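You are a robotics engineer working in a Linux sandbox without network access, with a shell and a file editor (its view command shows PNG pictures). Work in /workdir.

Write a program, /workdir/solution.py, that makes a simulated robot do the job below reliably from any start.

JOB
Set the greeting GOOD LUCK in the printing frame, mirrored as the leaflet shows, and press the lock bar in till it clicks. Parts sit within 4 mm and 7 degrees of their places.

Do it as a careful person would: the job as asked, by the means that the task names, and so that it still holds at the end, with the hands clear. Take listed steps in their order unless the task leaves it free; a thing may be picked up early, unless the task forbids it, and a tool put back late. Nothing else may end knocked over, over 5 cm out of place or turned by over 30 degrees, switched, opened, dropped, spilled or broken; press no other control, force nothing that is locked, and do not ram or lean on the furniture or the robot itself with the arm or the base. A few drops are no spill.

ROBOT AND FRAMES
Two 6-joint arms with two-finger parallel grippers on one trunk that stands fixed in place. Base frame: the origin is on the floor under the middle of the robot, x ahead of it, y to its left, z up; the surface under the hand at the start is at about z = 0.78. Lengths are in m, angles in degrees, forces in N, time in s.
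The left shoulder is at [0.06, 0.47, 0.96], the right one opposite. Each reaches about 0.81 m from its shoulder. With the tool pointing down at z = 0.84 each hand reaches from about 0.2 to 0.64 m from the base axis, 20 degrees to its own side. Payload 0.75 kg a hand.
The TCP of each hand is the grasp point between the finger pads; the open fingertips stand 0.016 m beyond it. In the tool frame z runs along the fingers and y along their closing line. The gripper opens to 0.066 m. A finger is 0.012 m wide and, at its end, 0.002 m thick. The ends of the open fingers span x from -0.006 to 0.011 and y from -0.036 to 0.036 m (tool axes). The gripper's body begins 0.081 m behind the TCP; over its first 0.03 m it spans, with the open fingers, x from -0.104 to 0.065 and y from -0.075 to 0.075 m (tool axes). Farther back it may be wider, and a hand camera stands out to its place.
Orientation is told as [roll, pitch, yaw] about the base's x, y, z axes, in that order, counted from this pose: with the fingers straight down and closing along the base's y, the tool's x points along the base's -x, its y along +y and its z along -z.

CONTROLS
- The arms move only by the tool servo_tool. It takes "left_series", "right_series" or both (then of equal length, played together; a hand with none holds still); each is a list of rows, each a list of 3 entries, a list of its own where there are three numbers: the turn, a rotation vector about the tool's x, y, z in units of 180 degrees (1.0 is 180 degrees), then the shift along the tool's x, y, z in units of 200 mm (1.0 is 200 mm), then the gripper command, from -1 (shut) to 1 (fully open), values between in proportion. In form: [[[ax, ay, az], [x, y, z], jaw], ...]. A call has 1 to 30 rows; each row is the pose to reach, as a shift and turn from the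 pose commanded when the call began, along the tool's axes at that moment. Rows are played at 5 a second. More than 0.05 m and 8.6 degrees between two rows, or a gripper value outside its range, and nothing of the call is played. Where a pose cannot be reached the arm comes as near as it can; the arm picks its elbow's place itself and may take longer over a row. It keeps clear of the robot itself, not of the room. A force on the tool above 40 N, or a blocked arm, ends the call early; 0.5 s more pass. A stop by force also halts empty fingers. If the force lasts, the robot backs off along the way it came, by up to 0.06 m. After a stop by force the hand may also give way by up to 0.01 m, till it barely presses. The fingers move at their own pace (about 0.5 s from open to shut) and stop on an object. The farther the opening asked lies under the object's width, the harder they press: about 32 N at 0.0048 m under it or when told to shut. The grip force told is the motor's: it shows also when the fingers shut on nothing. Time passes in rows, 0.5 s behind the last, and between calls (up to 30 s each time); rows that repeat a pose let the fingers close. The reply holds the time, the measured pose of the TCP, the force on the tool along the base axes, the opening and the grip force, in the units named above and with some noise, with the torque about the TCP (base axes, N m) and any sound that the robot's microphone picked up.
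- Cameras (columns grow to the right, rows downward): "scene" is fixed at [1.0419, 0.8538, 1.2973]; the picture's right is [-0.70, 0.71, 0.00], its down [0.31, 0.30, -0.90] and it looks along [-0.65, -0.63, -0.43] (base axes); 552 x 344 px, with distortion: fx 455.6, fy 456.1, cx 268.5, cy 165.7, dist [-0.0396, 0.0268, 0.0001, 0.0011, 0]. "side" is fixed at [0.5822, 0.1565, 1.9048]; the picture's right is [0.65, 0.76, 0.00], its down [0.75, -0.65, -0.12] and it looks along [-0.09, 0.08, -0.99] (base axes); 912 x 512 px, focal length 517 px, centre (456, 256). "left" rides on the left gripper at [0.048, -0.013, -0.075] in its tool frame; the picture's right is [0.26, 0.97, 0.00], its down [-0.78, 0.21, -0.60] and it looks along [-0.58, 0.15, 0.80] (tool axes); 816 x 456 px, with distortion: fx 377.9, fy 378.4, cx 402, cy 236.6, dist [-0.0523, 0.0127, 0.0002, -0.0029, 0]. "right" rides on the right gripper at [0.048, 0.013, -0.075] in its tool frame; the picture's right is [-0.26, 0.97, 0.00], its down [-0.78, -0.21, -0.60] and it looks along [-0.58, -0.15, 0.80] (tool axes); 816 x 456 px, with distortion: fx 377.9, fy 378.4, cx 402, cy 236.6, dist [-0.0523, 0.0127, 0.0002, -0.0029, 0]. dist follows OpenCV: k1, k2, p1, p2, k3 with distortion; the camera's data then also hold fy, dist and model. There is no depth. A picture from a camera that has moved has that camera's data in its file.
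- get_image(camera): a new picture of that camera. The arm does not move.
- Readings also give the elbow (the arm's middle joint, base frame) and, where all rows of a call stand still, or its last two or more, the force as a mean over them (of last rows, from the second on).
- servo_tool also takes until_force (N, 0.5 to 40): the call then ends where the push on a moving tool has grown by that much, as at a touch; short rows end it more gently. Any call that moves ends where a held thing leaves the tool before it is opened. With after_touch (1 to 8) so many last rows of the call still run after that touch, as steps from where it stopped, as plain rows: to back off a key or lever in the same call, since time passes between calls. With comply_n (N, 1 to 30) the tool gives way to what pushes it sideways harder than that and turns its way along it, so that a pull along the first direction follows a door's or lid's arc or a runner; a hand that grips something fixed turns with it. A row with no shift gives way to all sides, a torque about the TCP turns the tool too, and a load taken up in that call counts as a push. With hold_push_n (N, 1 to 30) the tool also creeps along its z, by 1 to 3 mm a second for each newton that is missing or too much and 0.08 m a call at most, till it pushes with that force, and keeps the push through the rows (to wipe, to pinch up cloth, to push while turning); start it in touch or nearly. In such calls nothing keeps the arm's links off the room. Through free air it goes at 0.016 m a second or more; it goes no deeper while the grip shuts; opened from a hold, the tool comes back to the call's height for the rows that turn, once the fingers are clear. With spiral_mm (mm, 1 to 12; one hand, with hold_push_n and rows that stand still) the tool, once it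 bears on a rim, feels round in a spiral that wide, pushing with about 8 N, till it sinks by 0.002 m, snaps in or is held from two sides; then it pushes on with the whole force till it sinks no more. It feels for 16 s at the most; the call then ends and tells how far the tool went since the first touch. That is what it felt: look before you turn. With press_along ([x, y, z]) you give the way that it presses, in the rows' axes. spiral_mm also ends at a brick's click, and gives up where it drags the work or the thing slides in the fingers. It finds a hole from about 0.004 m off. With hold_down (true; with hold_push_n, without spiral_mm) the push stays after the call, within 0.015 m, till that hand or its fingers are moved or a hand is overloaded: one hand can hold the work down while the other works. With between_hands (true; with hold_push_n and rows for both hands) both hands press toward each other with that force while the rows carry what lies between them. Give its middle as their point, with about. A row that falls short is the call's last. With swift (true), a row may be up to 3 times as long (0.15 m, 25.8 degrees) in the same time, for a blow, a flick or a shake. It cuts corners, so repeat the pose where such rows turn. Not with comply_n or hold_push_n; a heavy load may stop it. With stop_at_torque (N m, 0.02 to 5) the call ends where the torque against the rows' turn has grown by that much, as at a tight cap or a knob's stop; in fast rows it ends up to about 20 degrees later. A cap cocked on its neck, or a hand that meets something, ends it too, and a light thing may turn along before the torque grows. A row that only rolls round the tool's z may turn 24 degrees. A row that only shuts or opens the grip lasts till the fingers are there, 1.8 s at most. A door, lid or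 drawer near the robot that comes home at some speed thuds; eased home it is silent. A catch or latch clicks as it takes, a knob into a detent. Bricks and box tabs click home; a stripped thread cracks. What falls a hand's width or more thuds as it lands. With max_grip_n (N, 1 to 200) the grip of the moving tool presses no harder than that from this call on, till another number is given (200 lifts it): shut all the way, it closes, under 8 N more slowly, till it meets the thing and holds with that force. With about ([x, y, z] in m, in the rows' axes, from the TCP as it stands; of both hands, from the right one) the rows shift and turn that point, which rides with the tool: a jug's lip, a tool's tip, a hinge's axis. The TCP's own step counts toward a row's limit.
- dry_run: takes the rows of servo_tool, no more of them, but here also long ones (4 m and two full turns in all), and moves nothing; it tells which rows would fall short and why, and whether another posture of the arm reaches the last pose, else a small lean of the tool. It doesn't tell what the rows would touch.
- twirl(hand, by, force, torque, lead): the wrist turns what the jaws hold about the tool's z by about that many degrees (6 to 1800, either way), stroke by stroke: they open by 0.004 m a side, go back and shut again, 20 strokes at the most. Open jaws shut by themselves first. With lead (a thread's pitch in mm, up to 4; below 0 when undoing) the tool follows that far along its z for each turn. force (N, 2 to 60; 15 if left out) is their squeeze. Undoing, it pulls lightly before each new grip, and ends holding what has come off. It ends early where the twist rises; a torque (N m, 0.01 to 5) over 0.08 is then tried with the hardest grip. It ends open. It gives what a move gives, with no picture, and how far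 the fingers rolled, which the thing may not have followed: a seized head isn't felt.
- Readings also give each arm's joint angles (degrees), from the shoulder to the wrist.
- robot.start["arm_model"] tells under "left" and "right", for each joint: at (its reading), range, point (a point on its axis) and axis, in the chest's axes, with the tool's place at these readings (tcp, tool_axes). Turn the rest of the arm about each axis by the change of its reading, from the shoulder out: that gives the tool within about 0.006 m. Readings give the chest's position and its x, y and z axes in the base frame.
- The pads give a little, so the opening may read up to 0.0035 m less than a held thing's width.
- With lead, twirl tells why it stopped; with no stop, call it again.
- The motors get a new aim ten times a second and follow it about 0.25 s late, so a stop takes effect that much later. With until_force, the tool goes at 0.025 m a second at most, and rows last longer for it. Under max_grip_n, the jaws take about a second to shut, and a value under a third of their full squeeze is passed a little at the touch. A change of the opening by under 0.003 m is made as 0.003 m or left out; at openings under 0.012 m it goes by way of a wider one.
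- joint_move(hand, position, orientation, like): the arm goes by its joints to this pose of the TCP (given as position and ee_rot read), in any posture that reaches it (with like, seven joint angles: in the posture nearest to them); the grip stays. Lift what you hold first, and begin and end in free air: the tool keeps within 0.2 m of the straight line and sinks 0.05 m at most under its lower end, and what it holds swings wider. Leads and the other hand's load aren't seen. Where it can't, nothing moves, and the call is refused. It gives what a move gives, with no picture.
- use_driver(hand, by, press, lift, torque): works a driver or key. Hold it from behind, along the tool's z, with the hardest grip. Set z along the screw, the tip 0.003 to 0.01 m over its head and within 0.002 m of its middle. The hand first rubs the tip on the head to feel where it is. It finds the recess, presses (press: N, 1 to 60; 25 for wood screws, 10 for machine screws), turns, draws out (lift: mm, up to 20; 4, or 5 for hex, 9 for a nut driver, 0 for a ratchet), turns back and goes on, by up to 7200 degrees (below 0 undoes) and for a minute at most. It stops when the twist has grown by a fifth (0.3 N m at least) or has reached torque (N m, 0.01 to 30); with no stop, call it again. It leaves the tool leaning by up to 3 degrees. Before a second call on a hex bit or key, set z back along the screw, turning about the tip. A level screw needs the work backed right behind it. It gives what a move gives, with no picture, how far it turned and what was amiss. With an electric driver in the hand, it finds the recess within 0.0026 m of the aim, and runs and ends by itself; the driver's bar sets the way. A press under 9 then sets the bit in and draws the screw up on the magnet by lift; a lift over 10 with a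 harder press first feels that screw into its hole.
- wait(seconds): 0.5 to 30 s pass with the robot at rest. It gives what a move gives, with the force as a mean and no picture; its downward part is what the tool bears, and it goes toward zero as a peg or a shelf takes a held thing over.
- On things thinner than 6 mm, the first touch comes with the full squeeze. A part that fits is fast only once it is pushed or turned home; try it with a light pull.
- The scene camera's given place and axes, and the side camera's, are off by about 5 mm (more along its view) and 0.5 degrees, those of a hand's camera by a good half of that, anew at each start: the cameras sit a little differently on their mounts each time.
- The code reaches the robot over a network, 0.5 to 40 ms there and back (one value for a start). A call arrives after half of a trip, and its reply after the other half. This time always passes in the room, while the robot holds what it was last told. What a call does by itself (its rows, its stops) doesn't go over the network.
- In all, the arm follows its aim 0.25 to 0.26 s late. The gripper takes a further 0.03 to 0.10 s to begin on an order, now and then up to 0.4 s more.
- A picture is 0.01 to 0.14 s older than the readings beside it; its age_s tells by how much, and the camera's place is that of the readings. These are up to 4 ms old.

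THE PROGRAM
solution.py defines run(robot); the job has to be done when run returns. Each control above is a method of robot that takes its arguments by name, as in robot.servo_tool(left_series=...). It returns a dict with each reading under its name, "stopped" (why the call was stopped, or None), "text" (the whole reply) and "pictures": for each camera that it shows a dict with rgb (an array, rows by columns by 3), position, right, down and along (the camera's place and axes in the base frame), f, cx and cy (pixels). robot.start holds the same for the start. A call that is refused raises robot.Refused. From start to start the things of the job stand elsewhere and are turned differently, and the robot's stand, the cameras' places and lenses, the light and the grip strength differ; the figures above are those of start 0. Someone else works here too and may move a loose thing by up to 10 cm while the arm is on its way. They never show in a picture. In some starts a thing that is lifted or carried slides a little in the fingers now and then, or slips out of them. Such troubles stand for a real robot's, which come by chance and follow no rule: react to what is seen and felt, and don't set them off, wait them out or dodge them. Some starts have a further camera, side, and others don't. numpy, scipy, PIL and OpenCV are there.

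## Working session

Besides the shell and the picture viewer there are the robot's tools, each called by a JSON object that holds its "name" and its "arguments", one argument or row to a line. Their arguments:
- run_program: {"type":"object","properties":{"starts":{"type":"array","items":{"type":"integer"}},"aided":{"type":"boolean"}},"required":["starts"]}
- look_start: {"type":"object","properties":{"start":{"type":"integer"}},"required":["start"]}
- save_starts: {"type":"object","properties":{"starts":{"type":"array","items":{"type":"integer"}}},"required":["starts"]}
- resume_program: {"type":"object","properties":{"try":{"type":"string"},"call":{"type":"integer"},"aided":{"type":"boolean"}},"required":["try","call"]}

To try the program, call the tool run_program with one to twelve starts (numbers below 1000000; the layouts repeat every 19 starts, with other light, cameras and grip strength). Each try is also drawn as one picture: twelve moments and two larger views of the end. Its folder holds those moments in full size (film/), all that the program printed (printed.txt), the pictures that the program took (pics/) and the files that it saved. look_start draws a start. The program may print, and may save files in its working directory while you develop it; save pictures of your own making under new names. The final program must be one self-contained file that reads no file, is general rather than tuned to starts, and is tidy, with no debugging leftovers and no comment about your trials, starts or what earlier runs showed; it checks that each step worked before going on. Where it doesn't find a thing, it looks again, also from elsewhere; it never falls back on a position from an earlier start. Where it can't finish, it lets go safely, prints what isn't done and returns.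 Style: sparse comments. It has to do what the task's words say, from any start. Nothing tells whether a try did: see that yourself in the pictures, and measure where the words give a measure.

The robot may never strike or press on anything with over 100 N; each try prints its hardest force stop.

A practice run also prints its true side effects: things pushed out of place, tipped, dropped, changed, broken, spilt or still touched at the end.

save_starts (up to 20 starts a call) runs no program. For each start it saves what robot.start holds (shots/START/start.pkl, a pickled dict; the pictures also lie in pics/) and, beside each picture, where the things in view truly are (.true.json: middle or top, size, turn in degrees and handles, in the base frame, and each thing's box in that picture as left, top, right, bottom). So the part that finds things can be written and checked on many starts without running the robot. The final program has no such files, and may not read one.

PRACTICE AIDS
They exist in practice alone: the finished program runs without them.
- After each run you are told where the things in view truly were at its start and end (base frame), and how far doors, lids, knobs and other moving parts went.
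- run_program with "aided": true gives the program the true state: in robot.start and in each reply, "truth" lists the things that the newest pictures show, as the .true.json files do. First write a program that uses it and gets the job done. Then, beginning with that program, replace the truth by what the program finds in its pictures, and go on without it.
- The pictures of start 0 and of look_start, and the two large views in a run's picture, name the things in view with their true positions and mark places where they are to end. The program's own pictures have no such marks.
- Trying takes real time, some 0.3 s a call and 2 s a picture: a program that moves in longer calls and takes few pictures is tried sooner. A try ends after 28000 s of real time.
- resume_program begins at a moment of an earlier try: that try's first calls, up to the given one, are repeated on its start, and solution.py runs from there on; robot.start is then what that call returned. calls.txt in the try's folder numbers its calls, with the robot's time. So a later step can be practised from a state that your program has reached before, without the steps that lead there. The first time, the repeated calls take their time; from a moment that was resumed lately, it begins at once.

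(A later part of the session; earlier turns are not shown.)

```bash
cd /workdir; cat src/5_find.py
```

```text
# ---------------------------------------------------------------- finding things

class Chart:
    """The table seen from above, put together from several views."""

    def __init__(self, views, middle, size, cell):
        self.views, self.cell = views, cell
        self.shape = tuple(np.ceil(np.array(size) / cell / 8).astype(int) * 8)
        self.corner = np.array(middle[:2]) - (np.array(self.shape) - 1) * cell / 2
        self.places = self.corner + cell * np.moveaxis(np.indices(self.shape), 0, -1)

    def flatten(self, view, image, height):
        coarse = self.corner + self.cell * (8 * np.moveaxis(np.indices(np.array(self.shape) // 8 + 2), 0, -1) - 4.5)
        pixels = view.project(np.dstack([coarse, np.full(coarse.shape[:2], height)])).astype(np.float32)
        pixels = cv2.resize(pixels, None, fx=8, fy=8)[8:-8, 8:-8]
        return cv2.remap(image, pixels, None, cv2.INTER_LINEAR)

    def colours(self, height):
        """The logarithms of red, green and blue, as the median over the views."""
        layers = np.array([self.flatten(view, np.dstack([view.image, view.free]).astype(np.float32), height)
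                           for view in self.views])
        seen = layers[..., 3:] > 0.99
        ranked = np.sort(np.where(seen, layers[..., :3], 1), axis=0)
        return np.log(np.take_along_axis(ranked, np.maximum(seen.sum(0) - 1, 0)[None] // 2, 0)[0] + 0.03)

    def relief(self, floor):
        """How surely something stands above the board's height, and the height of its top."""
        details, heights = [], floor + np.arange(0, 60, 2.5) * MM
        for view in self.views:
            tone = cv2.GaussianBlur(np.log(view.image + 0.03), (0, 0), 1)
            tone -= cv2.blur(tone, (15, 15))
            tone /= np.sqrt(cv2.blur(dot(tone, tone), (9, 9)) + 0.04 ** 2)[..., None]
            details.append(np.dstack([tone, np.ones_like(tone[..., 0])])
                           * cv2.erode(view.free, np.ones((9, 9)))[..., None])
        agreement = []
        for height in heights:
            total = squares = 0
            for view, detail in zip(self.views, details):
                layer = self.flatten(view, detail, height)
                total, squares = total + layer, squares + layer * layer
            pairs = total * total - squares
            agreement.append(cv2.GaussianBlur(pairs[..., :3].sum(2) / np.maximum(pairs[..., 3], 4),
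                                              (0, 0), 5 * MM / self.cell))
        low, high = np.split(np.array(agreement), [6])
        return high.max(0) - low[:5].max(0), heights[6 + high.argmax(0)]

    def covered(self, boxes, margin):
        mask = np.zeros(self.shape, np.uint8)
        for at, half in boxes:
            corners = (apply(at, grid(*[(-1, 1)] * 3) * (half + margin))[:, :2] - self.corner) / self.cell
            cv2.fillConvexPoly(mask, cv2.convexHull(np.round(corners[:, ::-1]).astype(np.int32)), 1)
        return mask > 0

    def peaks(self, score, count, apart):
        score, found = score.copy(), []
        for _ in range(count):
            cell = np.unravel_index(score.argmax(), self.shape)
            found.append(cell)
            score[length(self.places - self.places[cell]) < apart] = -np.inf
        return found

    def rectangles(self, score, size, rim, count, yaws=np.arange(0, 180, 3) * DEG):
        """Places and yaws of rectangles that score higher than the rim around them."""
        reach = int((length(np.array(size[:2])) / 2 + rim) / self.cell)
        offsets = self.cell * (np.moveaxis(np.indices((2 * reach + 1,) * 2), 0, -1) - reach)
        results = []
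        for yaw in yaws:
            outside = (np.abs(offsets @ about(Z, yaw)[:2, :2]) - np.array(size[:2]) / 2).max(-1)
            inside = outside < 0
            around = ~inside & (outside < rim)
            results.append(cv2.filter2D(score.astype(np.float32), -1, inside / inside.sum() - around / around.sum()))
        results = np.array(results)
        return [(self.places[cell], yaws[results[:, cell[0], cell[1]].argmax()])
                for cell in self.peaks(results.max(0), count, 25 * MM)]


def nearest_views(views, point, count=7):
    showing = [view for view in views if view.shows(view.project(point))]
    return sorted(showing, key=lambda view: length(origin(view.at) - point))[:count]


def edge_maps(view):
    """For eight directions, how near each pixel is to an edge across that direction."""
    if view.edge_maps is None:
        tone = cv2.GaussianBlur(np.sqrt(view.image + 0.01), (0, 0), 1)
        across, down = (cv2.Sobel(tone, -1, *order) / (5 * view.grain) for order in ((1, 0), (0, 1)))
        xx, xy, yy = dot(across, across), dot(across, down), dot(down, down)
        maps = []
        for angle in np.arange(8) * np.pi / 8:
            swing = (xx - yy) / 2 * np.cos(2 * angle) + xy * np.sin(2 * angle)
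            power = np.sqrt(np.abs((xx + yy) / 2 + swing)) - np.sqrt(np.abs((xx + yy) / 2 - swing))
            power = cv2.GaussianBlur(np.sqrt(np.clip((power - 0.5) / 5, 0, 1)), (0, 0), 1.2)
            maps.append(np.round((power - 0.3) * 100) * view.free)
        view.edge_maps = np.array(maps, np.int8)
    return view.edge_maps


def search(views, name, centre, turns, spread, others, pivot=0 * Z, doubt=LOOSE):
    """The best fitting body of that name among the turns, with its pivot near the centre; and its support."""
    shape = SHAPES[name]
    some = np.linspace(0, len(shape.points) - 1, 48 if name == 'block' else 110).astype(int)
    points, directions = (part[some] @ transposed(turns) for part in (shape.points - pivot, shape.directions))
    shifts = grid(*[np.linspace(-far, far, 1 + 2 * round(far / (2 * MM))) for far in spread])
    score = np.zeros((len(turns), len(shifts)))
    views = nearest_views(views, centre)
    for view in views:
        eye = (origin(view.at) - centre) @ turns + pivot
        facing = dot(shape.normals[some], (eye[:, None] - shape.points[some])[:, :, None]) > 0
        seen = np.where(shape.ridges[some], facing.any(-1), facing.all(-1))
        pixels = view.project(centre + points)
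        along = view.project(centre + points + directions * MM) - pixels
        bins = np.round(np.arctan2(along[..., 0], -along[..., 1]) * 8 / np.pi).astype(int) % 8
        maps = edge_maps(view)
        strides = np.array([1, maps.shape[2]])
        seen &= ((pixels >= 0) & (pixels < maps.shape[:0:-1])).all(-1)
        index = bins * maps[0].size + np.round(pixels).astype(int) @ strides - 2 * maps.size * ~seen
        moves = np.round(view.project(centre + shifts) - view.project(centre)).astype(int) @ strides
        for k, spots in enumerate(index):
            score[k] += maps.take(spots[:, None] + moves, mode='clip').sum(0, dtype=np.int32)
    best = (None, 0)
    for _ in range(2 if views else 0):
        k, shift = np.unravel_index(score.argmax(), score.shape)
        score[length(rotvec(turns @ turns[k].T)) < 13 * DEG] = -np.inf
        body = Body(name, pose(turns[k], centre + shifts[shift] - turns[k] @ pivot), doubt)
        refine(views, [body], others, (4, 3, 2, 2))
        share, count = support(views, body, others)
        best = max(best, (body, share * (count > 40)), key=lambda found: found[1])
    return best


def seek(views, body, others, tilts):
    """Moves a poorly fitting body to where it clearly fits better nearby, with an end raised by one of the tilts."""
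    share, count = support(nearest_views(views, body.centre), body, others)
    yawed = about(Z, np.arange(-3, 4) * 1.2 * MM / length(body.half)) @ axes(body.at)
    for tilt, centre in zip(tilts, body.centre + np.outer(np.abs(tilts), body.half[0] * Z)):
        if share < 0.88 and count > 20:
            found, better = search(views, body.name, centre, yawed @ about(Y, tilt), [10 * MM, 10 * MM, 0],
                                   others, doubt=SLIDING)
            if better > max(share + 0.1, 0.75):
                share = better
                body.expect(found.at, SEEN)


def polish(views, body, others):
    """Refines a poorly fitting body from nearby poses too, and keeps the best fit."""
    best = (support(views, body, others)[0], body.at, body.stretch)
    for step in np.tile(np.vstack([np.eye(6), -np.eye(6)])[::-1], (2, 1)) * np.repeat([3 * MM, 10 * DEG], 3):
        if best[0] < 0.85:
            body.expect(best[1] @ nudged(np.eye(4), step), LOOSE)
            refine(views, [body], others, (4, 3, 2))
            best = max(best, (support(views, body, others)[0], body.at, body.stretch), key=lambda fit: fit[0])
    share, body.at, body.stretch = best
    return share


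def paint(views, body, points):
    """The logarithm of the colour that most views see at these points of a body."""
    colours = [[np.zeros(3)]]
    for view in nearest_views(views, body.centre):
        pixels = view.project(apply(body.at, points))
        colours.append(sample(view.image, pixels[None])[0][view.shows(pixels)])
    return np.log(np.median(np.vstack(colours), 0) + 0.03)


def letter_patterns():
    """Every letter in four turns, each also slightly askew, at 2 px a millimetre."""
    names, patterns = [], []
    for letter, quarter, skew in itertools.product(LETTERS, range(4), (-8, 0, 8)):
        warp = cv2.getRotationMatrix2D((139.5, 139.5), -90 * quarter - skew, 1)
        image = cv2.warpAffine(draw_letter(letter).astype(np.float32), warp, (280, 280))
        image = cv2.resize(cv2.GaussianBlur(image, (0, 0), 6), (56, 56), interpolation=cv2.INTER_AREA)
        names.append((letter, (90 * quarter + skew) * DEG))
        patterns.append(image)
    return names, np.array(patterns)


PATTERN_NAMES, PATTERNS = letter_patterns()
FACES = np.array([AXES, about(X, np.pi / 2), about(X, -np.pi / 2), about(Y, np.pi / 2), about(Y, -np.pi / 2),
                  about(X, np.pi)])


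def read_face(views, body, face, others):
    """How well a letter matches one face of a block, that letter and the block's pose; None if unseen."""
    height = np.abs(face[:, 2]) @ body.half + RELIEF * (0.3 if body.name == 'block' else 0.8)
    plane = body.at @ pose(face, height * face[:, 2])
    points = apply(plane, np.c_[grid(*[(np.arange(56) - 27.5) * MM / 2] * 2)[:, ::-1], np.zeros(56 * 56)])
    others = [other for other in others if other is not body]
    total = weight = parallax = 0
    for view in views:
        sight = origin(view.at) - origin(plane)
        slant, pixels = unit(sight) @ plane[:3, 2], view.project(points)
        if slant > 0.3 and view.shows(pixels).mean() > 0.97 and not view.hidden(origin(plane)[None], others)[0]:
            colours = sample(view.image, pixels.reshape(56, 56, 2))
            share = slant ** 4 / length(sight) ** 2
            total = total + share * np.log((colours[..., 2] + 0.03) / (colours[..., 0] + 0.03))
            parallax = parallax + share * unit(sight) @ axes(plane) / slant
            weight += share
    if not weight:
        return None
    walls = np.round(np.outer(np.linspace(-0.2, 0.8, 9), parallax[1::-1] / weight) * RELIEF / (MM / 2)).astype(int)
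    patterns = np.max([np.roll(PATTERNS, wall, (1, 2)) for wall in np.unique(walls, axis=0)], 0)
    patterns = patterns[:, 6:-6, 6:-6].reshape(len(patterns), -1)
    windows = np.lib.stride_tricks.sliding_window_view(total / weight, (44, 44)).reshape(169, -1)
    windows = windows - windows.mean(1, keepdims=True)
    windows /= np.maximum(length(windows), 0.12 * 44)[:, None]
    match = windows @ unit(patterns - patterns.mean(1, keepdims=True)).T
    place, best = np.unravel_index(match.argmax(), match.shape)
    letter, angle = PATTERN_NAMES[best]
    shift = np.r_[(place % 13 - 6) * MM / 2, (place // 13 - 6) * MM / 2, -BLOCK_HEIGHT / 2 - 0.8 * RELIEF]
    return match.max(), letter, plane @ pose(about(Z, angle), shift)


def read_block(views, body, others):
    """The block as a letter if one of its faces shows one, else as it was."""
    others = [other for other in others if other is not body]
    readings = [read_face(views, body, face, others) for face in FACES]
    for match, letter, at in sorted(filter(None, readings), key=lambda reading: -reading[0])[:2]:
        for _ in range(2 if match > 0.55 else 0):
            block = Body(letter, at)
            near = nearest_views(views, block.centre)
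            refine(near, [block], others, (4, 3, 2, 2))
            match, letter, at = read_face(views, block, AXES, others) or (0, letter, at)
            if (match > 0.75 and letter == block.name and support(near, block, others)[0] > 0.55
                    and abs(at[:3, 1] @ block.at[:3, 1]) > 0.9):
                return block
    return body


def misread(view, body, others):
    """Whether a close view clearly shows another letter on a block, or its letter turned."""
    match, letter, at = read_face([view], body, AXES, others) or (0, '', None)
    return match > 0.88 and (letter != body.name or (at[:3, 1] @ body.at[:3, 1]) ** (1 + (letter == 'O')) < 0.7)


def leaning(angles, directions):
    return np.array([AXES] + [turn(angle * DEG * about(Z, way * DEG)[:, 0])
                              for angle in angles for way in range(0, 360, 360 // directions)])


def find_board(views):
    chart = Chart(views, (0.42, 0), (0.6, 1.1), 3 * MM)
    colours = chart.colours(TABLE_HEIGHT + BOARD[2])
    green = np.clip(colours[..., 1] - colours[..., 0], -0.1, 0.25)
    (place, yaw), = chart.rectangles(green, BOARD, 20 * MM, 1, yaws=np.arange(-30, 30, 1.5) * DEG)
    board = Body('board', pose(about(Z, yaw), np.r_[place, TABLE_HEIGHT + BOARD[2] / 2]),
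                 np.r_[10 * MM, 10 * MM, 2 * MM, 0.02 * DEG, 0.02 * DEG, 3 * DEG])
    refine(views, [board], reaches=(8, 5, 3, 2))
    return board if support(views, board, [])[0] > 0.5 else None


def find_leaflet(views, board):
    """The white sheet that stands beyond the board's left end."""
    steps = grid(np.arange(-150, -40, 3) * MM, np.arange(255, 360, 3) * MM, np.arange(-9, 10, 1.5) * DEG)
    poses = pose(about(Z, steps[:, 2]) @ about(Y, -LEAFLET_SLOPE),
                 board.centre + np.c_[steps[:, :2], np.full(len(steps), 2 * MM - BOARD[2] / 2)])
    along = np.linspace(5, 150, 14)[:, None] * MM
    points, inward = np.vstack([1.6 * along * X, along * Y]), np.repeat([Y, X], len(along), 0) * 3 * MM
    score = np.zeros(len(poses))
    for view in views:
        inside, outside = (view.project(apply(poses, points + side * inward)) for side in (1, -1))
        white = np.log(cv2.blur(view.image, (3, 3)) + 0.03) @ np.float32([-1.5, 0, 2])
        score += (np.clip(sample(white, inside) - sample(white, outside), -0.2, 0.2)
                  * view.shows(inside) * view.shows(outside)).sum(1)
    leaflet = Body('leaflet', poses[score.argmax()], np.r_[4 * MM, 4 * MM, MM, 0.1 * DEG, 0.3 * DEG, 2 * DEG])
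    refine(views, [leaflet], reaches=(6, 4, 3, 2))
    share, count = support(views, leaflet, [])
    return leaflet if share > 0.55 and count > 30 else None


def find_frame(chart, colours, floor, others):
    """The frame, on either side of its red stripe."""
    found = (None, 0.5)
    for place, yaw in chart.rectangles(np.clip(colours[..., 0] - colours[..., 1], 0.1, 0.9), STRIPE, 4 * MM, 3):
        for facing in about(Z, yaw + np.array([0, np.pi])):
            turns = leaning((5, 10), 8)[:, None] @ facing @ about(Z, np.array([-1.5, 0, 1.5]) * DEG)
            centre = np.r_[place, floor + 12 * MM] - STRIPE_PLACE[1] * facing[:, 1]
            spread = [2 * MM, 2 * MM, 4 * MM]
            frame, share = search(chart.views, 'frame', centre, turns.reshape(-1, 3, 3), spread, others)
            if share > found[1] and has_its_colour(chart.views, frame):
                found = (frame, share)
        if found[1] > 0.75:
            break
    return found[0]


def find_bar(name, chart, colours, raised, floor, others):
    """The spacer by its brown wood, the lock by its brass knob."""
    red, green, blue = np.moveaxis(colours, 2, 0)
    if name == 'spacer':
        brown = np.where(cv2.dilate(raised, np.ones((7, 7))) > 0.1, np.clip(red - green, 0.1, 0.6), 0.1)
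        spots = [spot for cue in (brown, np.clip(raised, 0, 0.4)) for spot in chart.rectangles(cue, SPACER, 12 * MM, 3)]
        angles, pivot = grid(range(-30, 31, 15), range(-15, 16, 5), range(-2, 3, 2)), 0 * Z
    else:
        spots = chart.rectangles(np.clip(green - blue, 0.35, 1), KNOB, 6 * MM, 3)
        angles, pivot = grid(range(-120, 121, 15), range(-12, 13, 6), np.arange(-7.5, 8, 2.5)), KNOB[2] * Z
    found = (None, 0.5)
    for place, yaw in spots:
        turns = about(Z, yaw) @ Rotation.from_euler('xyz', angles, degrees=True).as_matrix()
        centre = np.r_[place, floor + 18 * MM]
        bar, share = search(chart.views, name, centre, turns, [8 * MM, 8 * MM, 12 * MM], others, pivot)
        if share > found[1] and has_its_colour(chart.views, bar):
            found = (bar, share)
        if found[1] > 0.7:
            break
    return found[0]


def has_its_colour(views, body):
    along = np.outer(np.linspace(-1, 1, 9), X)
    if body.name == 'lock':
        knob = paint(views, body, along * 10 * MM + Z * 13 * MM)
        ends = paint(views, body, along[[0, 1, -2, -1]] * 40 * MM)
        return knob[0] - knob[2] > ends[0] - ends[2] + 0.25 and ends[0] - ends[2] < 0.3
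    if body.name == 'frame':
        return paint(views, body, along * 30 * MM + STRIPE_PLACE) @ [1, -1, 0] > 0.3
    red, green, blue = paint(views, body, along * 0.8 * body.half)
    return red - green > 0.12 if body.name == 'spacer' else red - blue > 0.1


def find_block(views, centre, others):
    best = (None, 0.45)
    flat = about(Z, np.arange(0, 90, 7.5) * DEG)
    for turns in (flat, (leaning((15, 30), 12)[1:, None] @ flat).reshape(-1, 3, 3)):
        block, share = search(views, 'block', centre, turns, [8 * MM, 8 * MM, 6 * MM], others)
        if share > 0.25:
            letter = read_block(views, block, others)
            if letter is not block:
                return letter
            if share > best[1] and has_its_colour(views, block):
                best = (block, share)
    return best[0]


def find_things(views, middle, size, bodies, wanted, leaflet):
    """Seeks the wanted frame and bars, then blocks, in this area; yields a new body or None for each guess."""
    floor = bodies[0].centre[2] - BOARD[2] / 2
    chart = Chart(views, middle, size, 1.5 * MM)
    raised, tops = chart.relief(floor)
    colours = chart.colours(floor + 22 * MM)
    raised *= (chart.places[..., 0] > TABLE_EDGE + 20 * MM) & ~chart.covered([leaflet], 0)

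    def unexplained():
        parts = [box for body in bodies[1:] for box in body.boxes()[body.name == 'frame':]]
        return raised * ~chart.covered(parts, 4 * MM)

    for name in wanted:
        yield (find_frame(chart, colours, floor, bodies) if name == 'frame'
               else find_bar(name, chart, colours, unexplained(), floor, bodies))
    wooden = cv2.dilate(cv2.blur(colours[..., 0] - colours[..., 2], (9, 9)), np.ones((5, 5))) > 0.1
    for cell in chart.peaks(unexplained() * wooden, 30, 18 * MM):
        if unexplained()[cell] > 0.18:
            block = find_block(views, np.r_[chart.places[cell], tops[cell] - 12 * MM], bodies)
            taken = [box for body in bodies for box in body.boxes()]
            new = block and block.centre[2] > floor + 7 * MM and clearance(block.centre[None, None], 6 * MM, taken) > 0
            yield block if new else None
```

```bash
cd /workdir; cat src/7_shop.py
```

```text
# ---------------------------------------------------------------- keeping track

TABLE = (pose(place=(TABLE_EDGE + 0.4, 0, TABLE_HEIGHT - 0.05)), np.array([0.4, 1, 0.05]))
STAND = [(pose(place=(-0.1, 0, 0.8)), np.array([0.3, 0.7, 0.048])),
         *((pose(place=(0.06, y, 0.9)), np.array([0.1, 0.1, 0.11])) for y in (-0.47, 0.47))]
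SHIFTS = grid(*[np.arange(-3, 4) * MM] * 2, np.arange(-3, 4, 1.5) * MM, [0], [0], [0])
SLIDES = grid(*[np.arange(-7, 8) * MM] * 2, [0], [0], [0], np.arange(-6, 7) * DEG)
MOVES = grid(*[np.arange(-6, 7) * MM] * 2, [-MM, 0, MM], [0], [0], np.arange(-12, 13, 3) * DEG)
SLIPS = grid(np.arange(-9, 10) * MM, [0], np.arange(-3, 8) * MM, [0], np.arange(-18, 19, 3) * DEG, [0])


class Workshop:
    """The arms, the things at rest, and the looks that keep their poses up to date."""

    def __init__(self, robot):
        self.robot = robot
        self.arms = [Arm(robot, name) for name in ('left', 'right')]
        self.bodies = []
        self.leaflet = (pose(place=(0.5, 0.45, 0.9)), np.array([0.22, 0.29, 0.15]))
        self.active = None
        self.failed = []
        self.hints = []
        self.next_call = 0

    def keep_in_touch(self):
        """Calls the robot now and then in long computations, so that the link doesn't fall silent."""
        if time.process_time() > self.next_call:
            self.robot.wait(seconds=0.5)
            self.next_call = time.process_time() + 10

    def find(self, name):
        return next((body for body in self.bodies if body.name == name), None)

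    def boxes(self, *without):
        return [TABLE, *STAND, self.leaflet,
                *(box for body in self.bodies if body not in without for box in body.boxes())]

    def contents(self):
        frame = self.find('frame')
        return [body for body in self.bodies if frame and body is not frame and body.name != 'board'
                and (np.abs(origin(inverse(frame.at) @ body.at)) < [*FRAME[:2] / 2 - 3 * MM, 0.06]).all()]

    def expect_at_rest(self, body, lenience=1):
        """Sets a body flat on the board, or between the frame's walls, if it nearly stands so."""
        frame, board = self.find('frame'), self.find('board')
        carrier = frame if body in self.contents() else None
        ground = frame.at if carrier else board.at @ pose(place=BOARD[2] / 2 * Z)
        local = inverse(ground) @ body.at
        up = np.round(local[2, :3]) @ axes(local).T
        level = pose(turn(cross(up, Z)) @ axes(local), origin(local))
        points = apply(level, body.hull)
        gap, shift = points[:, 2].min(), 0 * Z
        if carrier:
            shift = np.maximum(-POCKET / 2 - points.min(0), 0) + np.minimum(POCKET / 2 - points.max(0), 0)
        if body is board:
            body.expect(body.anchor, FIXED)
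        elif abs(up[2] - 1) < 0.001 * lenience ** 2 and abs(gap) < 1.5 * MM * lenience:
            body.expect(ground @ shifted(level, np.r_[shift[:2], -gap]),
                        SLIDING if body is frame else STANDING * (1 + bool(carrier)), carrier=carrier)
        else:
            body.expect(body.at, np.maximum(SEEN, SLIDING * (body is frame)), carrier=carrier)

    def level(self, views, body):
        """Sets a body flat unless the pictures speak against it."""
        share, at = support(views, body, self.bodies)[0], body.at
        self.expect_at_rest(body, 3)
        refine(views, [body], self.bodies, (4, 3, 2))
        if support(views, body, self.bodies)[0] < share - 0.1:
            body.at = at

    def park(self, arm):
        arm.drift = np.eye(4)
        arm.travel(pose(DOWN, (0.2, 0.4 * arm.side, 1.08)), self.boxes())

    def travel(self, arm, goal):
        if self.active not in (None, arm):
            self.park(self.active)
        self.active, arm.drift = arm, np.eye(4)
        self.failed.append(goal)
        arm.travel(goal, self.boxes())
        self.failed.pop()

    def photo(self, arm):
        return View(arm, self.robot.get_image(camera=arm.name)['pictures'][arm.name])

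    def tour(self, stops):
        views = []
        for arm, spot, eye, roll in stops:
            hand, arm.jaw = arm.viewpoint(spot, eye, self.boxes(), roll), FULL_OPENING
            if hand is not None and (self.active is not arm or arm.route(hand, self.boxes()) is not None):
                self.travel(arm, hand)
                views.append(self.photo(arm))
        return views

    def sweep(self):
        """Views of the whole board and of the table around it."""
        views, middle = [], self.find('board').centre
        for arm in sorted(self.arms, key=lambda arm: arm is not self.active):
            spots = [middle + [x, y * arm.side, 0.01] for x, y in (
                (0.15, 0), (0.15, 0.12), (0.15, 0.24), (0.05, 0.26), (0.05, 0.13), (0.04, 0.01),
                (-0.08, 0.01), (-0.08, 0.13), (-0.08, 0.26))]
            views += self.tour((arm, spot, spot + [-0.03, 0, 0.24], roll) for spot, roll in
                               zip(spots, (150, 110, 150, 100, 140, 80, 20, -40, -100)))
        return views

    def survey(self):
        """Calibrates both arms and their cameras on the table, and finds the things."""
        for arm in self.arms:
            if arm.command is None:
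                arm.jump(arm.q - np.array([0, 14, 0, 0, 0, 0]) * DEG)
        self.park(self.arms[1])
        views = []
        for arm in self.arms:
            side = np.array([1, arm.side, 1])
            views += self.tour((arm, side * (*spot, TABLE_HEIGHT), side * eye, roll) for spot, eye, roll in (
                ((0.38, 0.15), (0.3, 0.22, 1.18), -120), ((0.4, 0), (0.36, 0.05, 1.16), -40),
                ((0.38, -0.1), (0.22, 0.02, 1.16), 40), ((0.42, 0.12), (0.4, 0.1, 1.18), 140)))
            find_fingers(arm, [view for view in views if view.arm is arm])
        calibrate(views, match_features(views))
        board = find_board(views)
        if board is None:
            raise Trouble('the board is not to be seen')
        self.bodies = [board]
        self.note_leaflet(views)
        views += self.sweep()
        pairs = match_features(views)
        calibrate(views, pairs)
        self.keep_in_touch()
        board.anchor = shifted(board.at, (TABLE_HEIGHT + BOARD[2] / 2 - board.centre[2]) * Z)
        board.doubt[2] = 0.3 * MM
        refine(views, [board], [], (8, 5, 3, 2, 2), True, self.arms, pairs)
        board.expect(board.at, FIXED)
        self.note_leaflet(views)
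        self.take_stock(views, board.centre + 0.02 * X, (0.4, 0.68))

    def note_leaflet(self, views):
        """The hands keep off the leaflet or, if it doesn't show, off all the room beyond the board's end."""
        board = self.find('board')
        sheet = find_leaflet(views[:8], board) or find_leaflet(views, board)
        if sheet:
            self.leaflet = (sheet.boxes()[0][0], LEAFLET / 2 + 8 * MM)
        else:
            self.leaflet = (pose(about(Y, -LEAFLET_SLOPE), board.centre + [-0.005, 0.5, 0.13]),
                            np.array([0.18, 0.235, 0.05]))

    def track(self, views, bodies, solids, sought=None):
        """Fits the cameras to the bodies and these to the pictures; gives those that don't show."""
        frame = self.find('frame')
        group = [frame, *self.contents()] if frame in bodies else []
        bodies = list(dict.fromkeys(group + bodies))
        for body in bodies:
            self.expect_at_rest(body)
        for view in views:
            view.at = shifted(view.at, -best_step([view], bodies, solids, SHIFTS)[:3])
        refine(views, bodies, solids, (3, 2), cameras=True)
        if group:
            slide(views, [frame, *(body for body in group[1:] if body is not sought)], solids, SLIDES)
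        if sought not in (None, frame):
            sought.doubt = SOUGHT
            slide(views, [sought], solids, MOVES * [1, 1, 1, 1, 1, 20 * MM / length(sought.half)])
        refine(views, bodies, solids, (3, 2), cameras=True)
        for body in bodies:
            if body in (*group, sought) and body.name != 'block':
                tilts = (0, -RIM_TILT, RIM_TILT) if body is sought and body.name == 'spacer' and body.carrier else (0,)
                seek(views, body, [other for other in solids if other is not body], tilts)
        hits = {body: edge_hits(nearest_views(views, body.centre) or views, body, solids) for body in bodies}
        if group and len(hits[frame]) < 60:
            hits[frame] = np.concatenate([hits[body] for body in group])
        missing = [body for body in bodies if hits[body].sum() < max(0.55 * len(hits[body]), 8 * (body is sought))]
        for body in bodies:
            if body in missing or body.name == 'board':
                body.at = body.expected
        return missing

    def take_stock(self, views, middle, size):
        """Checks the things known in an area, forgets those that are gone and finds the others."""
        board, *inside = [body for body in self.bodies if body.name == 'board'
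                          or (np.abs(body.centre - middle)[:2] < np.array(size) / 2).all()]
        gone = self.track(views, [board, *inside], self.bodies) if inside else []
        self.bodies = [body for body in self.bodies if body not in inside or not (body in gone or body.name == 'block')]
        known = self.bodies + [arm.load for arm in self.arms if arm.load]
        wanted = [name for name in ('frame', 'spacer', 'lock') if name not in [body.name for body in known]]
        for body in find_things(views, middle, size, self.bodies, wanted, self.leaflet):
            self.bodies += [body] if body else []
            self.keep_in_touch()
        for body in [body for body in self.bodies if body not in known]:
            near = nearest_views(views, body.centre)
            share = polish(near, body, self.bodies)
            self.level(near, body)
            body.elastic = False
            afloat = apply(body.at, body.hull)[:, 2].min() > board.centre[2] + BOARD[2] and body not in self.contents()
            twins = [other for other in self.bodies if other.name == body.name != 'block']
            if body.name in LETTERS and (read_face(views, body, AXES, self.bodies) or (0,))[0] < 0.68:
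                body.forget_letter()
            elif len(twins) > max(1, ''.join(ROWS).count(body.name)):
                trust = [(twin.at[2, 2] > 0.7) + support(views, twin, self.bodies)[0] for twin in twins]
                twins[np.argmin(trust)].forget_letter()
            if body.name == 'block' and (share < 0.66 or afloat):
                self.bodies.remove(body)
                self.hints += [body.centre] * (len(views) > 5)

    def scan(self, middle, radius, yaw=0.0):
        """Looks at an area from four sides and from above, and takes stock of it."""
        middle = np.r_[middle[:2], TABLE_HEIGHT + 0.015]
        arm = min(self.arms, key=lambda arm: length(arm.shoulder - middle))
        ways = np.insert(about(Z, yaw + np.arange(4) * np.pi / 2)[:, :, 0], 2, 0.4 * Z, 0)
        top = middle + (0.09 + 1.2 * radius) * Z
        views = self.tour((arm, middle + way * [1, 1, 0] * radius / 4, top + 0.11 * way, None) for way in ways)
        if len(views) > 2:
            self.take_stock(views, middle, (2 * radius, 2 * radius))

    def look(self, arm, sought=None):
        """Corrects the poses of the hand, of the things near it and of what it holds.

        Tells whether the held thing, if any, is seen in the fingers.
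        """
        view, solids = self.photo(arm), list(self.bodies)
        if arm.load:
            arm.load.at = arm.hand() @ arm.held
            solids.append(arm.load)
        near = [body for body in self.bodies if length(body.centre - origin(arm.hand())) < 0.13 + length(body.half)]
        if sought in self.track([view], near, solids, sought):
            raise Trouble(f'the {sought.name} is not where it was', sought.centre)
        arm.drift = view.at @ inverse(arm.camera(view.q))
        if sought and sought.name != 'frame':
            self.level([view], sought)
            if sought.name in LETTERS and misread(view, sought, self.bodies):
                self.bodies.remove(sought)
                raise Trouble(f'the {sought.name} was misread', sought.centre)
        return not arm.load or self.check_hold(arm, view)

    def check_hold(self, arm, view):
        hand, load, fits = arm.hand(), arm.load, []
        firm = HELD * [1, 1, 1, 1, 0.08 if load.name == 'lock' else 1, 1]  # the rounded knob shows its roll poorly
        for doubt, handicap in ((firm, 0), (SLIPPED, 0.1)):
            load.expect(hand @ arm.held, doubt, axes(hand))
            if handicap:
                load.at = nudged(load.at, best_step([view], [load], self.bodies, SLIPS, axes(hand)))
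            refine([view], [load], self.bodies, (5, 3, 2, 2))
            fits.append((support([view], load, self.bodies)[0] - handicap, load.at))
        share, load.at = max(fits, key=lambda fit: fit[0])
        seen = share > (0.62 if load.name in LETTERS else 0.5)
        if seen:
            arm.held = inverse(hand) @ load.at
        return seen
```

```bash
cd /workdir; cat src/8_job.py
```

```text
# ---------------------------------------------------------------- the job

class Job(Workshop):
    """Moves the parts into the frame."""

    def __init__(self, robot):
        super().__init__(robot)
        self.unchecked = []
        self.searched = []
        self.sweeps = 0
        self.frame_home = self.frame_goal = None
        self.frame_limit = 4

    def stages(self, body, level):
        """Free poses on the board: none, upright ones, those on the side that it lies on, on any side."""
        if level == 0:
            return np.zeros((0, 4, 4))
        board, frame = self.find('board'), self.find('frame')
        sides = sorted(transposed(FACES[1:3 if body.name in ('lock', 'spacer') else 5]),
                       key=lambda side: -side[2] @ body.at[2, :3])
        things = self.boxes(body, board)[1 + len(STAND):] + (frame.boxes(self.frame_goal) if frame else [])
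        return free_poses(body, board, things, np.array([AXES, *sides][:(1, 2, 5)[level - 1]]))

    def costs(self, body, poses, holds, openings, ignored=()):
        hands = poses[:, None] @ holds
        costs = np.array([effort(arm, hands, openings, self.boxes(body, *ignored)) for arm in self.arms])
        costs += 100 * np.abs(origin(holds)[:, 1]) * (body.name == 'lock')
        for failed in self.failed:
            alike = (np.abs(hands[..., :3, 1] @ failed[:3, 1]) > 0.9) & (hands[..., :3, 2] @ failed[:3, 2] > 0.95)
            costs += 2 * (alike & (length(hands[..., :2, 3] - failed[:2, 3]) < 15 * MM))
        return costs

    def slot_costs(self, slot, frame_at, hands, openings):
        """Only near-upright grasps, with the camera high and the fingers off the neighbours, fit a slot."""
        lock, pitch = SLOTS[slot][0] == 'lock', np.arccos(np.clip(-hands[:, 2, 2], -1, 1))
        poses = slot_poses(slot)[:, None] @ hands
        fits = np.tile((np.abs(hands[:, 0 if lock else 1, 1]) > 0.99) & (pitch < 31 * DEG) & (hands[:, 2, 0] > -0.2),
                       (len(poses), 1))
        if lock:
            row = (pose(place=SLOTS[slot - 1][1] * [0, 1, 1]), np.r_[POCKET[0], BLOCK_DEPTH, BLOCK_HEIGHT + RELIEF] / 2)
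            points, radii = hand_balls(KNOB[0])
            fits[fits] = clearance(apply(poses[fits], points), radii, [row]) > 0.2 * MM
        way, grasp = np.nonzero(fits)
        poses = shifted(frame_at[..., None, :, :] @ poses[fits], 5 * MM * Z)
        costs = np.full((2, *frame_at.shape[:-2], *fits.shape), np.inf)
        costs[..., way, grasp] = [effort(arm, poses, openings[grasp], self.boxes(*self.bodies))
                                  + (pitch[grasp] / (30 * DEG)) ** 2 for arm in self.arms]
        return costs

    def plan(self, body, hands, openings, slot=None):
        """The next move on the way to the slot or, with no slot, to stand upright on the board."""
        frame, best = self.find('frame'), (np.inf,)
        goals = self.stages(body, 1) if slot is None else frame.at @ slot_poses(slot)
        costs = self.costs(body, body.at[None], hands, openings)
        if np.isinf(costs).all() or not len(goals):
            return None
        costs = np.concatenate([costs, self.costs(body, goals, hands, openings) if slot is None
                                else self.slot_costs(slot, frame.at, hands, openings)], 1)
        for level in (0, 2, 3) if slot is None else range(4):
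            stages = self.stages(body, level)
            detours = (length(origin(stages) - body.centre) + length(origin(stages) - frame.centre))[:, None] / 2
            stage_costs = self.costs(body, stages, hands, openings) + detours
            found = first_move(np.concatenate([costs, stage_costs], 1), len(goals))
            if found[0] < best[0]:
                best = (*found, np.concatenate([body.at[None], goals, stages]))
            if best[0] < (level + 2) * MOVE_COST + 1:
                break
        if len(best) == 1:
            return None
        _, arm, grasp, end, poses = best
        return self.arms[arm], hands[grasp], openings[grasp], poses[end], slot is not None and end <= len(goals)

    def grasp(self, arm, body, hold, opening):
        """Closes the fingers on a body, and gives its pose in the hand."""
        arm.jaw = FULL_OPENING
        self.travel(arm, above(body.at @ hold, HOVER))
        self.look(arm, body)
        goal = body.at @ hold
        self.failed.append(goal)
        if arm.room(goal[None], opening - 2 * MM, self.boxes(body))[0] < 0:
            raise Trouble(f'the {body.name} is not free for that grasp', body.centre)
        arm.jaw = opening
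        arm.settle(above(goal, 18 * MM), 1.6 * MM)
        arm.settle(goal, tries=2)
        arm.grip(0)
        offset = origin(inverse(arm.hand()) @ goal)
        if not 0.38 * opening < arm.opening < opening - 3.5 * MM or length(offset) > 5 * MM:
            raise Trouble(f'the grasp of the {body.name} failed', body.centre)
        self.failed.pop()
        return shifted(inverse(hold), offset * [1, 0, 1])

    def let_go(self, arm, goal, play=JAW_PLAY):
        body, arm.load = arm.load, None
        body.expect(goal, LOOSE)
        self.bodies.append(body)
        arm.release(play)

    def put(self, arm, goal):
        body, hand = arm.load, goal @ inverse(arm.held)
        self.travel(arm, shifted(hand, HOVER * Z))
        sure = self.look(arm)
        low = apply(goal, body.hull)[:, 2].min() - apply(hand, arm.cargo())[:, 2].min()
        hand = shifted(hand, (max(low, -MM) + (0.7 if sure else 4) * MM) * Z)
        arm.line(shifted(hand, 8 * MM * Z))
        arm.settle(hand, 2 * MM, 2)
        self.let_go(arm, shifted(goal, (origin(arm.hand() @ arm.held) - origin(goal)) * [1, 1, 0]))
        if body.name == 'block':
            self.inspect(body)
        else:
            self.look(arm, body)

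    def inspect(self, block):
        side = max(axes(block.at).T, key=lambda axis: abs(axis[0]))
        self.scan(block.centre, 40 * MM, np.arctan(side[1] / side[0]))

    def slot_error(self, body, slot):
        errors = step_between(slot_poses(slot), inverse(self.find('frame').at) @ body.at)
        return np.abs(errors[length(errors[:, 3:]).argmin()])

    def seated(self):
        """The parts that stand in the frame in the right order, near enough to be pushed home."""
        result = []
        for slot, (name, _) in enumerate(SLOTS):
            limit = np.r_[np.array([12, 18, 2.5] if name == 'spacer' else [7, 9, 2.5]) * MM, 6 * DEG, 6 * DEG, 15 * DEG]
            fitting = [body for body in self.contents()
                       if body.name == name and (self.slot_error(body, slot) < limit).all()]
            if not fitting or (name == 'lock' and not any(arm.heard_click for arm in self.arms)):
                break
            result.append(fitting[0])
        return result

    def entry(self, slot):
        """Where in the frame a part can come down clear of its neighbours."""
        frame, (name, home) = self.find('frame'), SLOTS[slot]
        half, place = SHAPES[name].half, home[:2].copy()
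        for body, (_, other) in zip(self.seated(), SLOTS):
            points = apply(inverse(frame.at) @ body.at, body.hull)
            k = int(abs(other[1] - home[1]) > 5 * MM)
            points = points[np.abs(points[:, 1 - k] - home[1 - k]) < half[1 - k] + 10 * MM]
            place[k] = np.min(points[:, k] - half[k], initial=place[k])
        return place - np.array([2.5, 10.5 if name == 'spacer' else 2.5]) * MM

    def note_push(self, slot, lag):
        """The parts before a slot can't lag behind their places by more than its part does."""
        frame = self.find('frame')
        for body, (_, home) in zip(self.seated(), SLOTS[:slot]):
            k = int(abs(home[1] - SLOTS[slot][1][1]) > 5 * MM)
            body.at = shifted(body.at, max((home - lag - origin(inverse(frame.at) @ body.at))[k], 0) * frame.at[:3, k])

    def insert(self, arm, slot, goal):
        """Lowers the load beside its neighbours and pushes it against them; a bar enters one end first."""
        body, frame, (name, home) = arm.load, self.find('frame'), SLOTS[slot]
        turned, bar = axes(inverse(frame.at) @ goal), name in ('spacer', 'lock')

        def hand(u, v, height, dip=0.0):
            return frame.at @ pose(about(Y, dip) @ turned, (u, v, home[2] + height)) @ inverse(arm.held)

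        high, rim = BLOCK_HEIGHT + RELIEF + 4 * MM, POCKET[2] + 3 * MM
        self.travel(arm, hand(*self.entry(slot), high + 9 * MM))
        for _ in range(3):
            if not self.look(arm, frame) or arm.leeway(arm.joints(hand(*home[:2], 0))) < -3 * DEG:
                raise Trouble(f'the {name} has slipped in the fingers', frame.centre)
            (u, v), (end_u, end_v) = self.entry(slot), home[:2] + PUSH
            arm.settle(hand(u, v, high), MM)
            if name == 'spacer':
                end_v, depth = v, 1.5 * MM
            elif name == 'lock':
                arm.line(hand(u, v, rim))
                v, depth = end_v, 2 * MM
                arm.line(hand(u, v, rim), pace=3 * MM)
            else:
                solid = [box for other in (frame, *self.contents()) for box in other.boxes()]
                depths = np.arange(1, 7.6, 0.5) * MM
                gaps = arm.room(np.array([hand(*home[:2], depth) for depth in depths]), arm.opening + 5 * MM, solid)
                depth = depths[np.argmax(gaps > min(3 * MM, gaps.max() - 0.2 * MM))]
            if bar:
                arm.line(hand(u, v, rim + 3 * MM, DIP), hand(u, v, POCKET[2], DIP), pace=4 * MM)
                arm.line(hand(end_u + 0.8 * MM, v, POCKET[2], DIP), hand(end_u + 0.8 * MM, v, 5.5 * MM),
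                         hand(end_u, v, depth), pace=3 * MM)
            elif u - body.half[0] < 2 * MM - POCKET[0] / 2:
                arm.line(hand(u, v, rim))
                arm.line(hand(end_u, v, rim), hand(end_u, v, depth), pace=3 * MM)
            else:
                arm.line(hand(u, v, depth), pace=5 * MM)
            if not self.look(arm):
                raise Trouble(f'the {name} has slipped in the fingers', frame.centre)
            sole = apply(inverse(frame.at) @ body.at, body.hull * [1, 1, 0] - home[2] * Z)
            if sole[:, 2].max() < POCKET[2] - 1.5 * MM:
                break
            arm.rise(high)
        else:
            raise Trouble(f'the {name} does not enter the frame', frame.centre)
        if name == 'lock':
            self.press(arm)
        elif not bar:
            arm.line(hand(*home[:2] + PUSH, depth + max(depth - sole[:, 2].mean(), 0)), pace=3 * MM)
        place = np.minimum(origin(inverse(frame.at) @ arm.hand() @ arm.held), home)
        self.note_push(slot, home - place)
        self.let_go(arm, frame.at @ pose(turned, np.r_[place[:2], home[2]]), 3 * MM)
        self.look(arm, body)
        if name == 'lock' and not arm.heard_click:
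            raise Trouble('the lock has not clicked', frame.centre)

    def press(self, arm):
        """Bears down on the lock, harder and harder, till it clicks."""
        up, q = self.find('frame').at[:3, 2], arm.q
        for force in range(10, 50, 4):
            arm.push(q, -force * up)
            if arm.heard_click or arm.reply[arm.name + '_force'] @ up > 34.5:
                break
        arm.push(arm.q, 0 * up)

    def close_up(self, spacer):
        """Straddles the first row and the spacer, and draws them together."""
        frame, span = self.find('frame'), BLOCK_DEPTH + SPACER[1]
        angles = grid((6, 3, 0), np.arange(-30, 31, 7.5), (0, 180)) * DEG
        turns = about(X, angles[:, 0]) @ about(Y, angles[:, 1]) @ about(Z, angles[:, 2]) @ DOWN
        height = POCKET[2] + 2.2 * MM + 5 * MM * np.abs(np.sin(angles[:, 1])) - span / 2 * np.sin(angles[:, 0])
        hands = frame.at @ pose(turns, (POCKET[1] - span) / 2 * Y + height[:, None] * Z)
        boxes = self.boxes(frame, *self.contents())
        costs = np.array([effort(arm, hands, FULL_OPENING, boxes) + (arm is not self.active) - 10 * angles[:, 0]
                          + 0.2 * np.abs(arm.joints(hands)[:, 5] - arm.q[5]) for arm in self.arms])
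        which, best = np.unravel_index(costs.argmin(), costs.shape)
        if np.isinf(costs.min()):
            raise Trouble('the spacer is out of reach')
        arm, local = self.arms[which], inverse(frame.at) @ hands[best]
        arm.jaw = FULL_OPENING
        self.travel(arm, shifted(hands[best], HOVER * Z))
        self.look(arm, spacer)
        edge = apply(inverse(frame.at) @ spacer.at, spacer.hull)[:, 1].min()
        aside = min(edge - 3 * MM + FULL_OPENING / 2 - local[1, 3], 0) * Y
        arm.settle(frame.at @ shifted(local, 18 * MM * Z + aside))
        arm.settle(frame.at @ shifted(local, aside), MM, 2)
        arm.grip(span + 12 * MM)
        arm.settle(frame.at @ shifted(local, 0.5 * MM * Y), MM, 2)
        arm.grip(span - 0.5 * MM)
        arm.release(6 * MM)
        self.note_push(SPACER_SLOT, 0 * Z)
        spacer.at = min(frame.at @ slot_poses(SPACER_SLOT), key=lambda at: -at[:3, 0] @ spacer.at[:3, 0])
        self.look(arm, spacer)

    def in_the_way(self, body):
        """The loose parts that keep the fingers from a body."""
        kept = [body, *self.seated()]
        apart = {other: length(other.centre - body.centre) for other in self.bodies
                 if other.name in MOVABLE and other not in kept}
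        near = sorted((other for other in apart if apart[other] < 0.1), key=apart.get)
        for count in range(len(near) + 1):
            if np.isfinite(self.costs(body, body.at[None], *grasps(body), near[:count])).any():
                return near[:count][::-1]
        return []

    def move(self, candidates, slot=None):
        """Moves one of the candidates on or, if none can be grasped, a part that is in the way."""
        def bodies():
            yield from candidates
            yield from self.in_the_way(candidates[0])

        for choice in (grasps, makeshift_grasps):
            for body in bodies():
                if body.name == 'block':
                    faces = FACES[np.abs(FACES[:, :, 2] @ body.at[2, :3]) < 0.75]
                    body.relabel(np.round(max(faces, key=lambda face: face[:, 2] @ body.at[0, :3])))
                planned = self.plan(body, *choice(body), slot if body in candidates else None)
                if planned:
                    arm, hold, opening, goal, arrives = planned
                    arm.held, arm.load = self.grasp(arm, body, hold, opening), body
                    self.bodies.remove(body)
                    arm.rise(HOVER)
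                    return self.insert(arm, slot, goal) if arrives else self.put(arm, goal)
        raise Trouble(f'there is no way to move the {candidates[0].name}', candidates[0].centre)

    def frame_costs(self, poses, first_slot):
        """How hard the frame is to fill at these poses; infinite where it would tip or is out of reach."""
        spots = apply(inverse(self.find('board').at) @ poses, np.array([0 * Z, SLOTS[-1][1]]))
        inside = ((BOARD[:2] / 2 - np.abs(spots[..., :2])).min(-1) - [13 * MM, 7 * MM]).min(-1)
        costs = np.where(inside > 0, 6 * np.exp(-np.abs(inside) / (6 * MM)), np.inf)
        for slot in (0, 3, 4, 5, 8, 9):
            some = np.isfinite(costs)
            if slot >= first_slot and some.any():
                holds = grasps(Body(SLOTS[slot][0], np.eye(4)))
                costs[some] += self.slot_costs(slot, poses[some], *holds).min((0, 2, 3))
        return costs

    def shift_frame(self, first_slot):
        """Draws the frame a little way to where it stands firm and within reach."""
        frame, board, contents = self.find('frame'), self.find('board'), self.contents()
        steps = grid(*[np.arange(-44, 45, 5.5) * MM] * 2, np.arange(-24, 25, 12) * DEG)
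        steps = steps[length(steps[:, :2]) < 45 * MM]
        floor = board.centre[2] + BOARD[2] / 2 + FRAME[2] - POCKET[2]
        poses = pose(about(Z, heading(self.frame_home) + steps[:, 2]),
                     np.c_[origin(self.frame_home)[:2] + steps[:, :2], np.full(len(steps), floor)])
        halfway = nudged(frame.at, step_between(frame.at, poses) / 2)
        swept = np.hstack([apply(halfway, frame.hull), apply(poses, frame.hull)])
        others = [body for body in self.bodies if body not in (frame, board, *contents)]
        loose = np.array([body.name in MOVABLE for body in others])
        gaps = np.array([clearance(swept, 0, body.boxes()) for body in others]).reshape(-1, len(poses))
        touched = gaps < np.where(loose, 10 * MM, 3 * MM)[:, None]
        tolls = np.where(loose, MOVE_COST, 1000) @ touched
        costs = self.frame_costs(poses, first_slot) + tolls + 20 * length(steps * [1, 1, 0.06])
        if costs.min() > min(1000, self.frame_costs(frame.at[None], first_slot)[0] - 1):
            if np.isfinite(self.frame_limit):
                self.frame_limit = np.inf
                return None
            raise Trouble('there is no good place for the frame', frame.centre)
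        goal = self.frame_goal = poses[costs.argmin()]
        if tolls[costs.argmin()]:
            return self.move([body for body, hit in zip(others, touched[:, costs.argmin()]) if hit])
        holds, openings = grasps(frame)
        costs = (self.costs(frame, frame.at[None], holds, openings)
                 + self.costs(frame, goal[None], holds, openings, contents))[:, 0]
        which, best = np.unravel_index(costs.argmin(), costs.shape)
        if np.isinf(costs.min()):
            raise Trouble('the frame cannot be grasped', frame.centre)
        arm, self.frame_goal, self.frame_limit = self.arms[which], None, np.inf
        held = self.grasp(arm, frame, holds[best], openings[best])
        arm.line(shifted(goal, 1.5 * MM * Z) @ inverse(held), pace=4 * MM)
        arm.settle(goal @ inverse(held), tries=2)
        for body in (*contents, frame):
            body.at = goal @ inverse(frame.at) @ body.at
        arm.release(JAW_PLAY)
        self.look(arm, frame)

    def search(self, name):
        """Looks for a part among the unread blocks, which it brings into view, or all over the table."""
        def unread(place, reach):
            return min((body for body in self.bodies if body.name == 'block' and length(body.centre - place) < reach
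                        and sum(length(body.centre - spot) < 15 * MM for spot in self.searched) <= self.sweeps),
                       key=lambda body: length((body.centre - place) * [1, 0.4, 1]), default=None)

        board = self.find('board')
        block = unread(board.centre, 1) if name in LETTERS else None
        if block:
            self.inspect(block)
            again = unread(block.centre, 15 * MM)
            self.searched.append(block.centre)
            if again:
                self.move([again])
                self.searched.pop()
        elif self.hints and name in LETTERS:
            self.scan(self.hints.pop(0), 40 * MM)
        elif self.sweeps < 4:
            self.sweeps += 1
            self.take_stock(self.sweep(), board.centre + 0.02 * X, (0.5, 0.8))
        else:
            raise Trouble(f'the {name} is not to be seen')

    def step(self):
        """Does the next thing that is to be done."""
        frame, seated = self.find('frame'), self.seated()
        if frame is None:
            return self.search('frame')
        if self.frame_home is None or length(frame.centre - origin(self.frame_home)) > 0.06:
            self.frame_home = frame.at
        slot = len(seated)
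        name = SLOTS[slot][0]
        strays = [body for body in self.contents() if body not in seated]
        parts = [body for body in strays or self.bodies if body.name == name and body not in seated]
        if strays and parts != strays:
            self.move(sorted(strays, key=lambda body: -body.centre[2]))
            self.scan(frame.centre, 0.07)
        elif self.frame_costs(frame.at[None], slot)[0] >= self.frame_limit:
            self.shift_frame(slot)
        elif slot == SPACER_SLOT + 1 and self.slot_error(seated[-1], SPACER_SLOT)[[1, 5]] @ [1, 0.045] > 3.5 * MM:
            self.close_up(seated[-1])
        elif parts:
            self.move(sorted(parts, key=lambda body: -body.at[2, 2]), slot)
        else:
            self.search(name)

    def free_hand(self):
        """Brings the working hand up into free air, and finds out whether it still holds its load."""
        arm = self.active
        if arm.load and arm.opening < 6 * MM:
            arm.load = None
        if not arm.load and arm.jaw < FULL_OPENING:
            arm.grip(min(max(arm.jaw, arm.opening + 5 * MM), FULL_OPENING))
        arm.rise(np.clip(TABLE_HEIGHT + 0.09 - arm.hand()[2, 3], 0, 0.07))
        arm.jump(arm.q)

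    def set_aside(self, arm):
        body, hold = arm.load, inverse(arm.held)[None]
        body.at = arm.hand() @ arm.held
        poses = self.stages(body, 3)
        costs = self.costs(body, poses, hold, arm.opening + JAW_PLAY)[self.arms.index(arm), :, 0]
        if not np.isfinite(costs).any():
            raise Trouble(f'there is no place for the {body.name}')
        self.put(arm, poses[(costs + 3 * length(origin(poses) - body.centre)).argmin()])

    def set_down(self, arm):
        arm.rise(TABLE_HEIGHT + BOARD[2] + 2 * MM - apply(arm.hand(), arm.cargo())[:, 2].min())
        self.let_go(arm, arm.hand() @ arm.held)

    def recover(self):
        if self.active:
            self.free_hand()
            if self.active.load:
                self.set_aside(self.active)
        while self.unchecked and self.bodies:
            board = self.find('board')
            reach = BOARD / 2 - [30 * MM, 10 * MM, 0]
            self.scan(np.clip(self.unchecked.pop(), board.centre - reach, board.centre + reach + 0.06 * X), 0.12)

    def work(self):
        """Goes on step by step; whatever goes wrong, the hand is freed and the place is looked at anew."""
        troubles, upset = 0, False
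        for _ in range(80):
            try:
                if upset:
                    self.recover()
                    upset = False
                if len(self.bodies) < 2:
                    self.survey()
                if len(self.seated()) == len(SLOTS) or troubles > 14:
                    break
                self.step()
            except Exception as error:
                print(f'Trouble: {error}')
                troubles, upset = troubles + 1, True
                if getattr(error, 'place', None) is not None:
                    self.unchecked.append(error.place)
                if troubles > 17:
                    break

    def finish(self):
        """Puts down what is still held, clears the hands away and tells what is not done."""
        for rid in (self.set_aside, self.set_aside, self.set_down) if self.active else ():
            try:
                self.free_hand()
                if self.active.load:
                    rid(self.active)
                self.park(self.active)
                break
            except Exception as error:
                print(f'Trouble: {error}')
        left = [name for name, _ in SLOTS[len(self.seated()):]]
        print(f"Not set in the frame: {', '.join(left)}." if left else 'GOOD LUCK is set and the lock has clicked.')


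def run(robot):
    job = Job(robot)
    job.work()
    job.finish()
```

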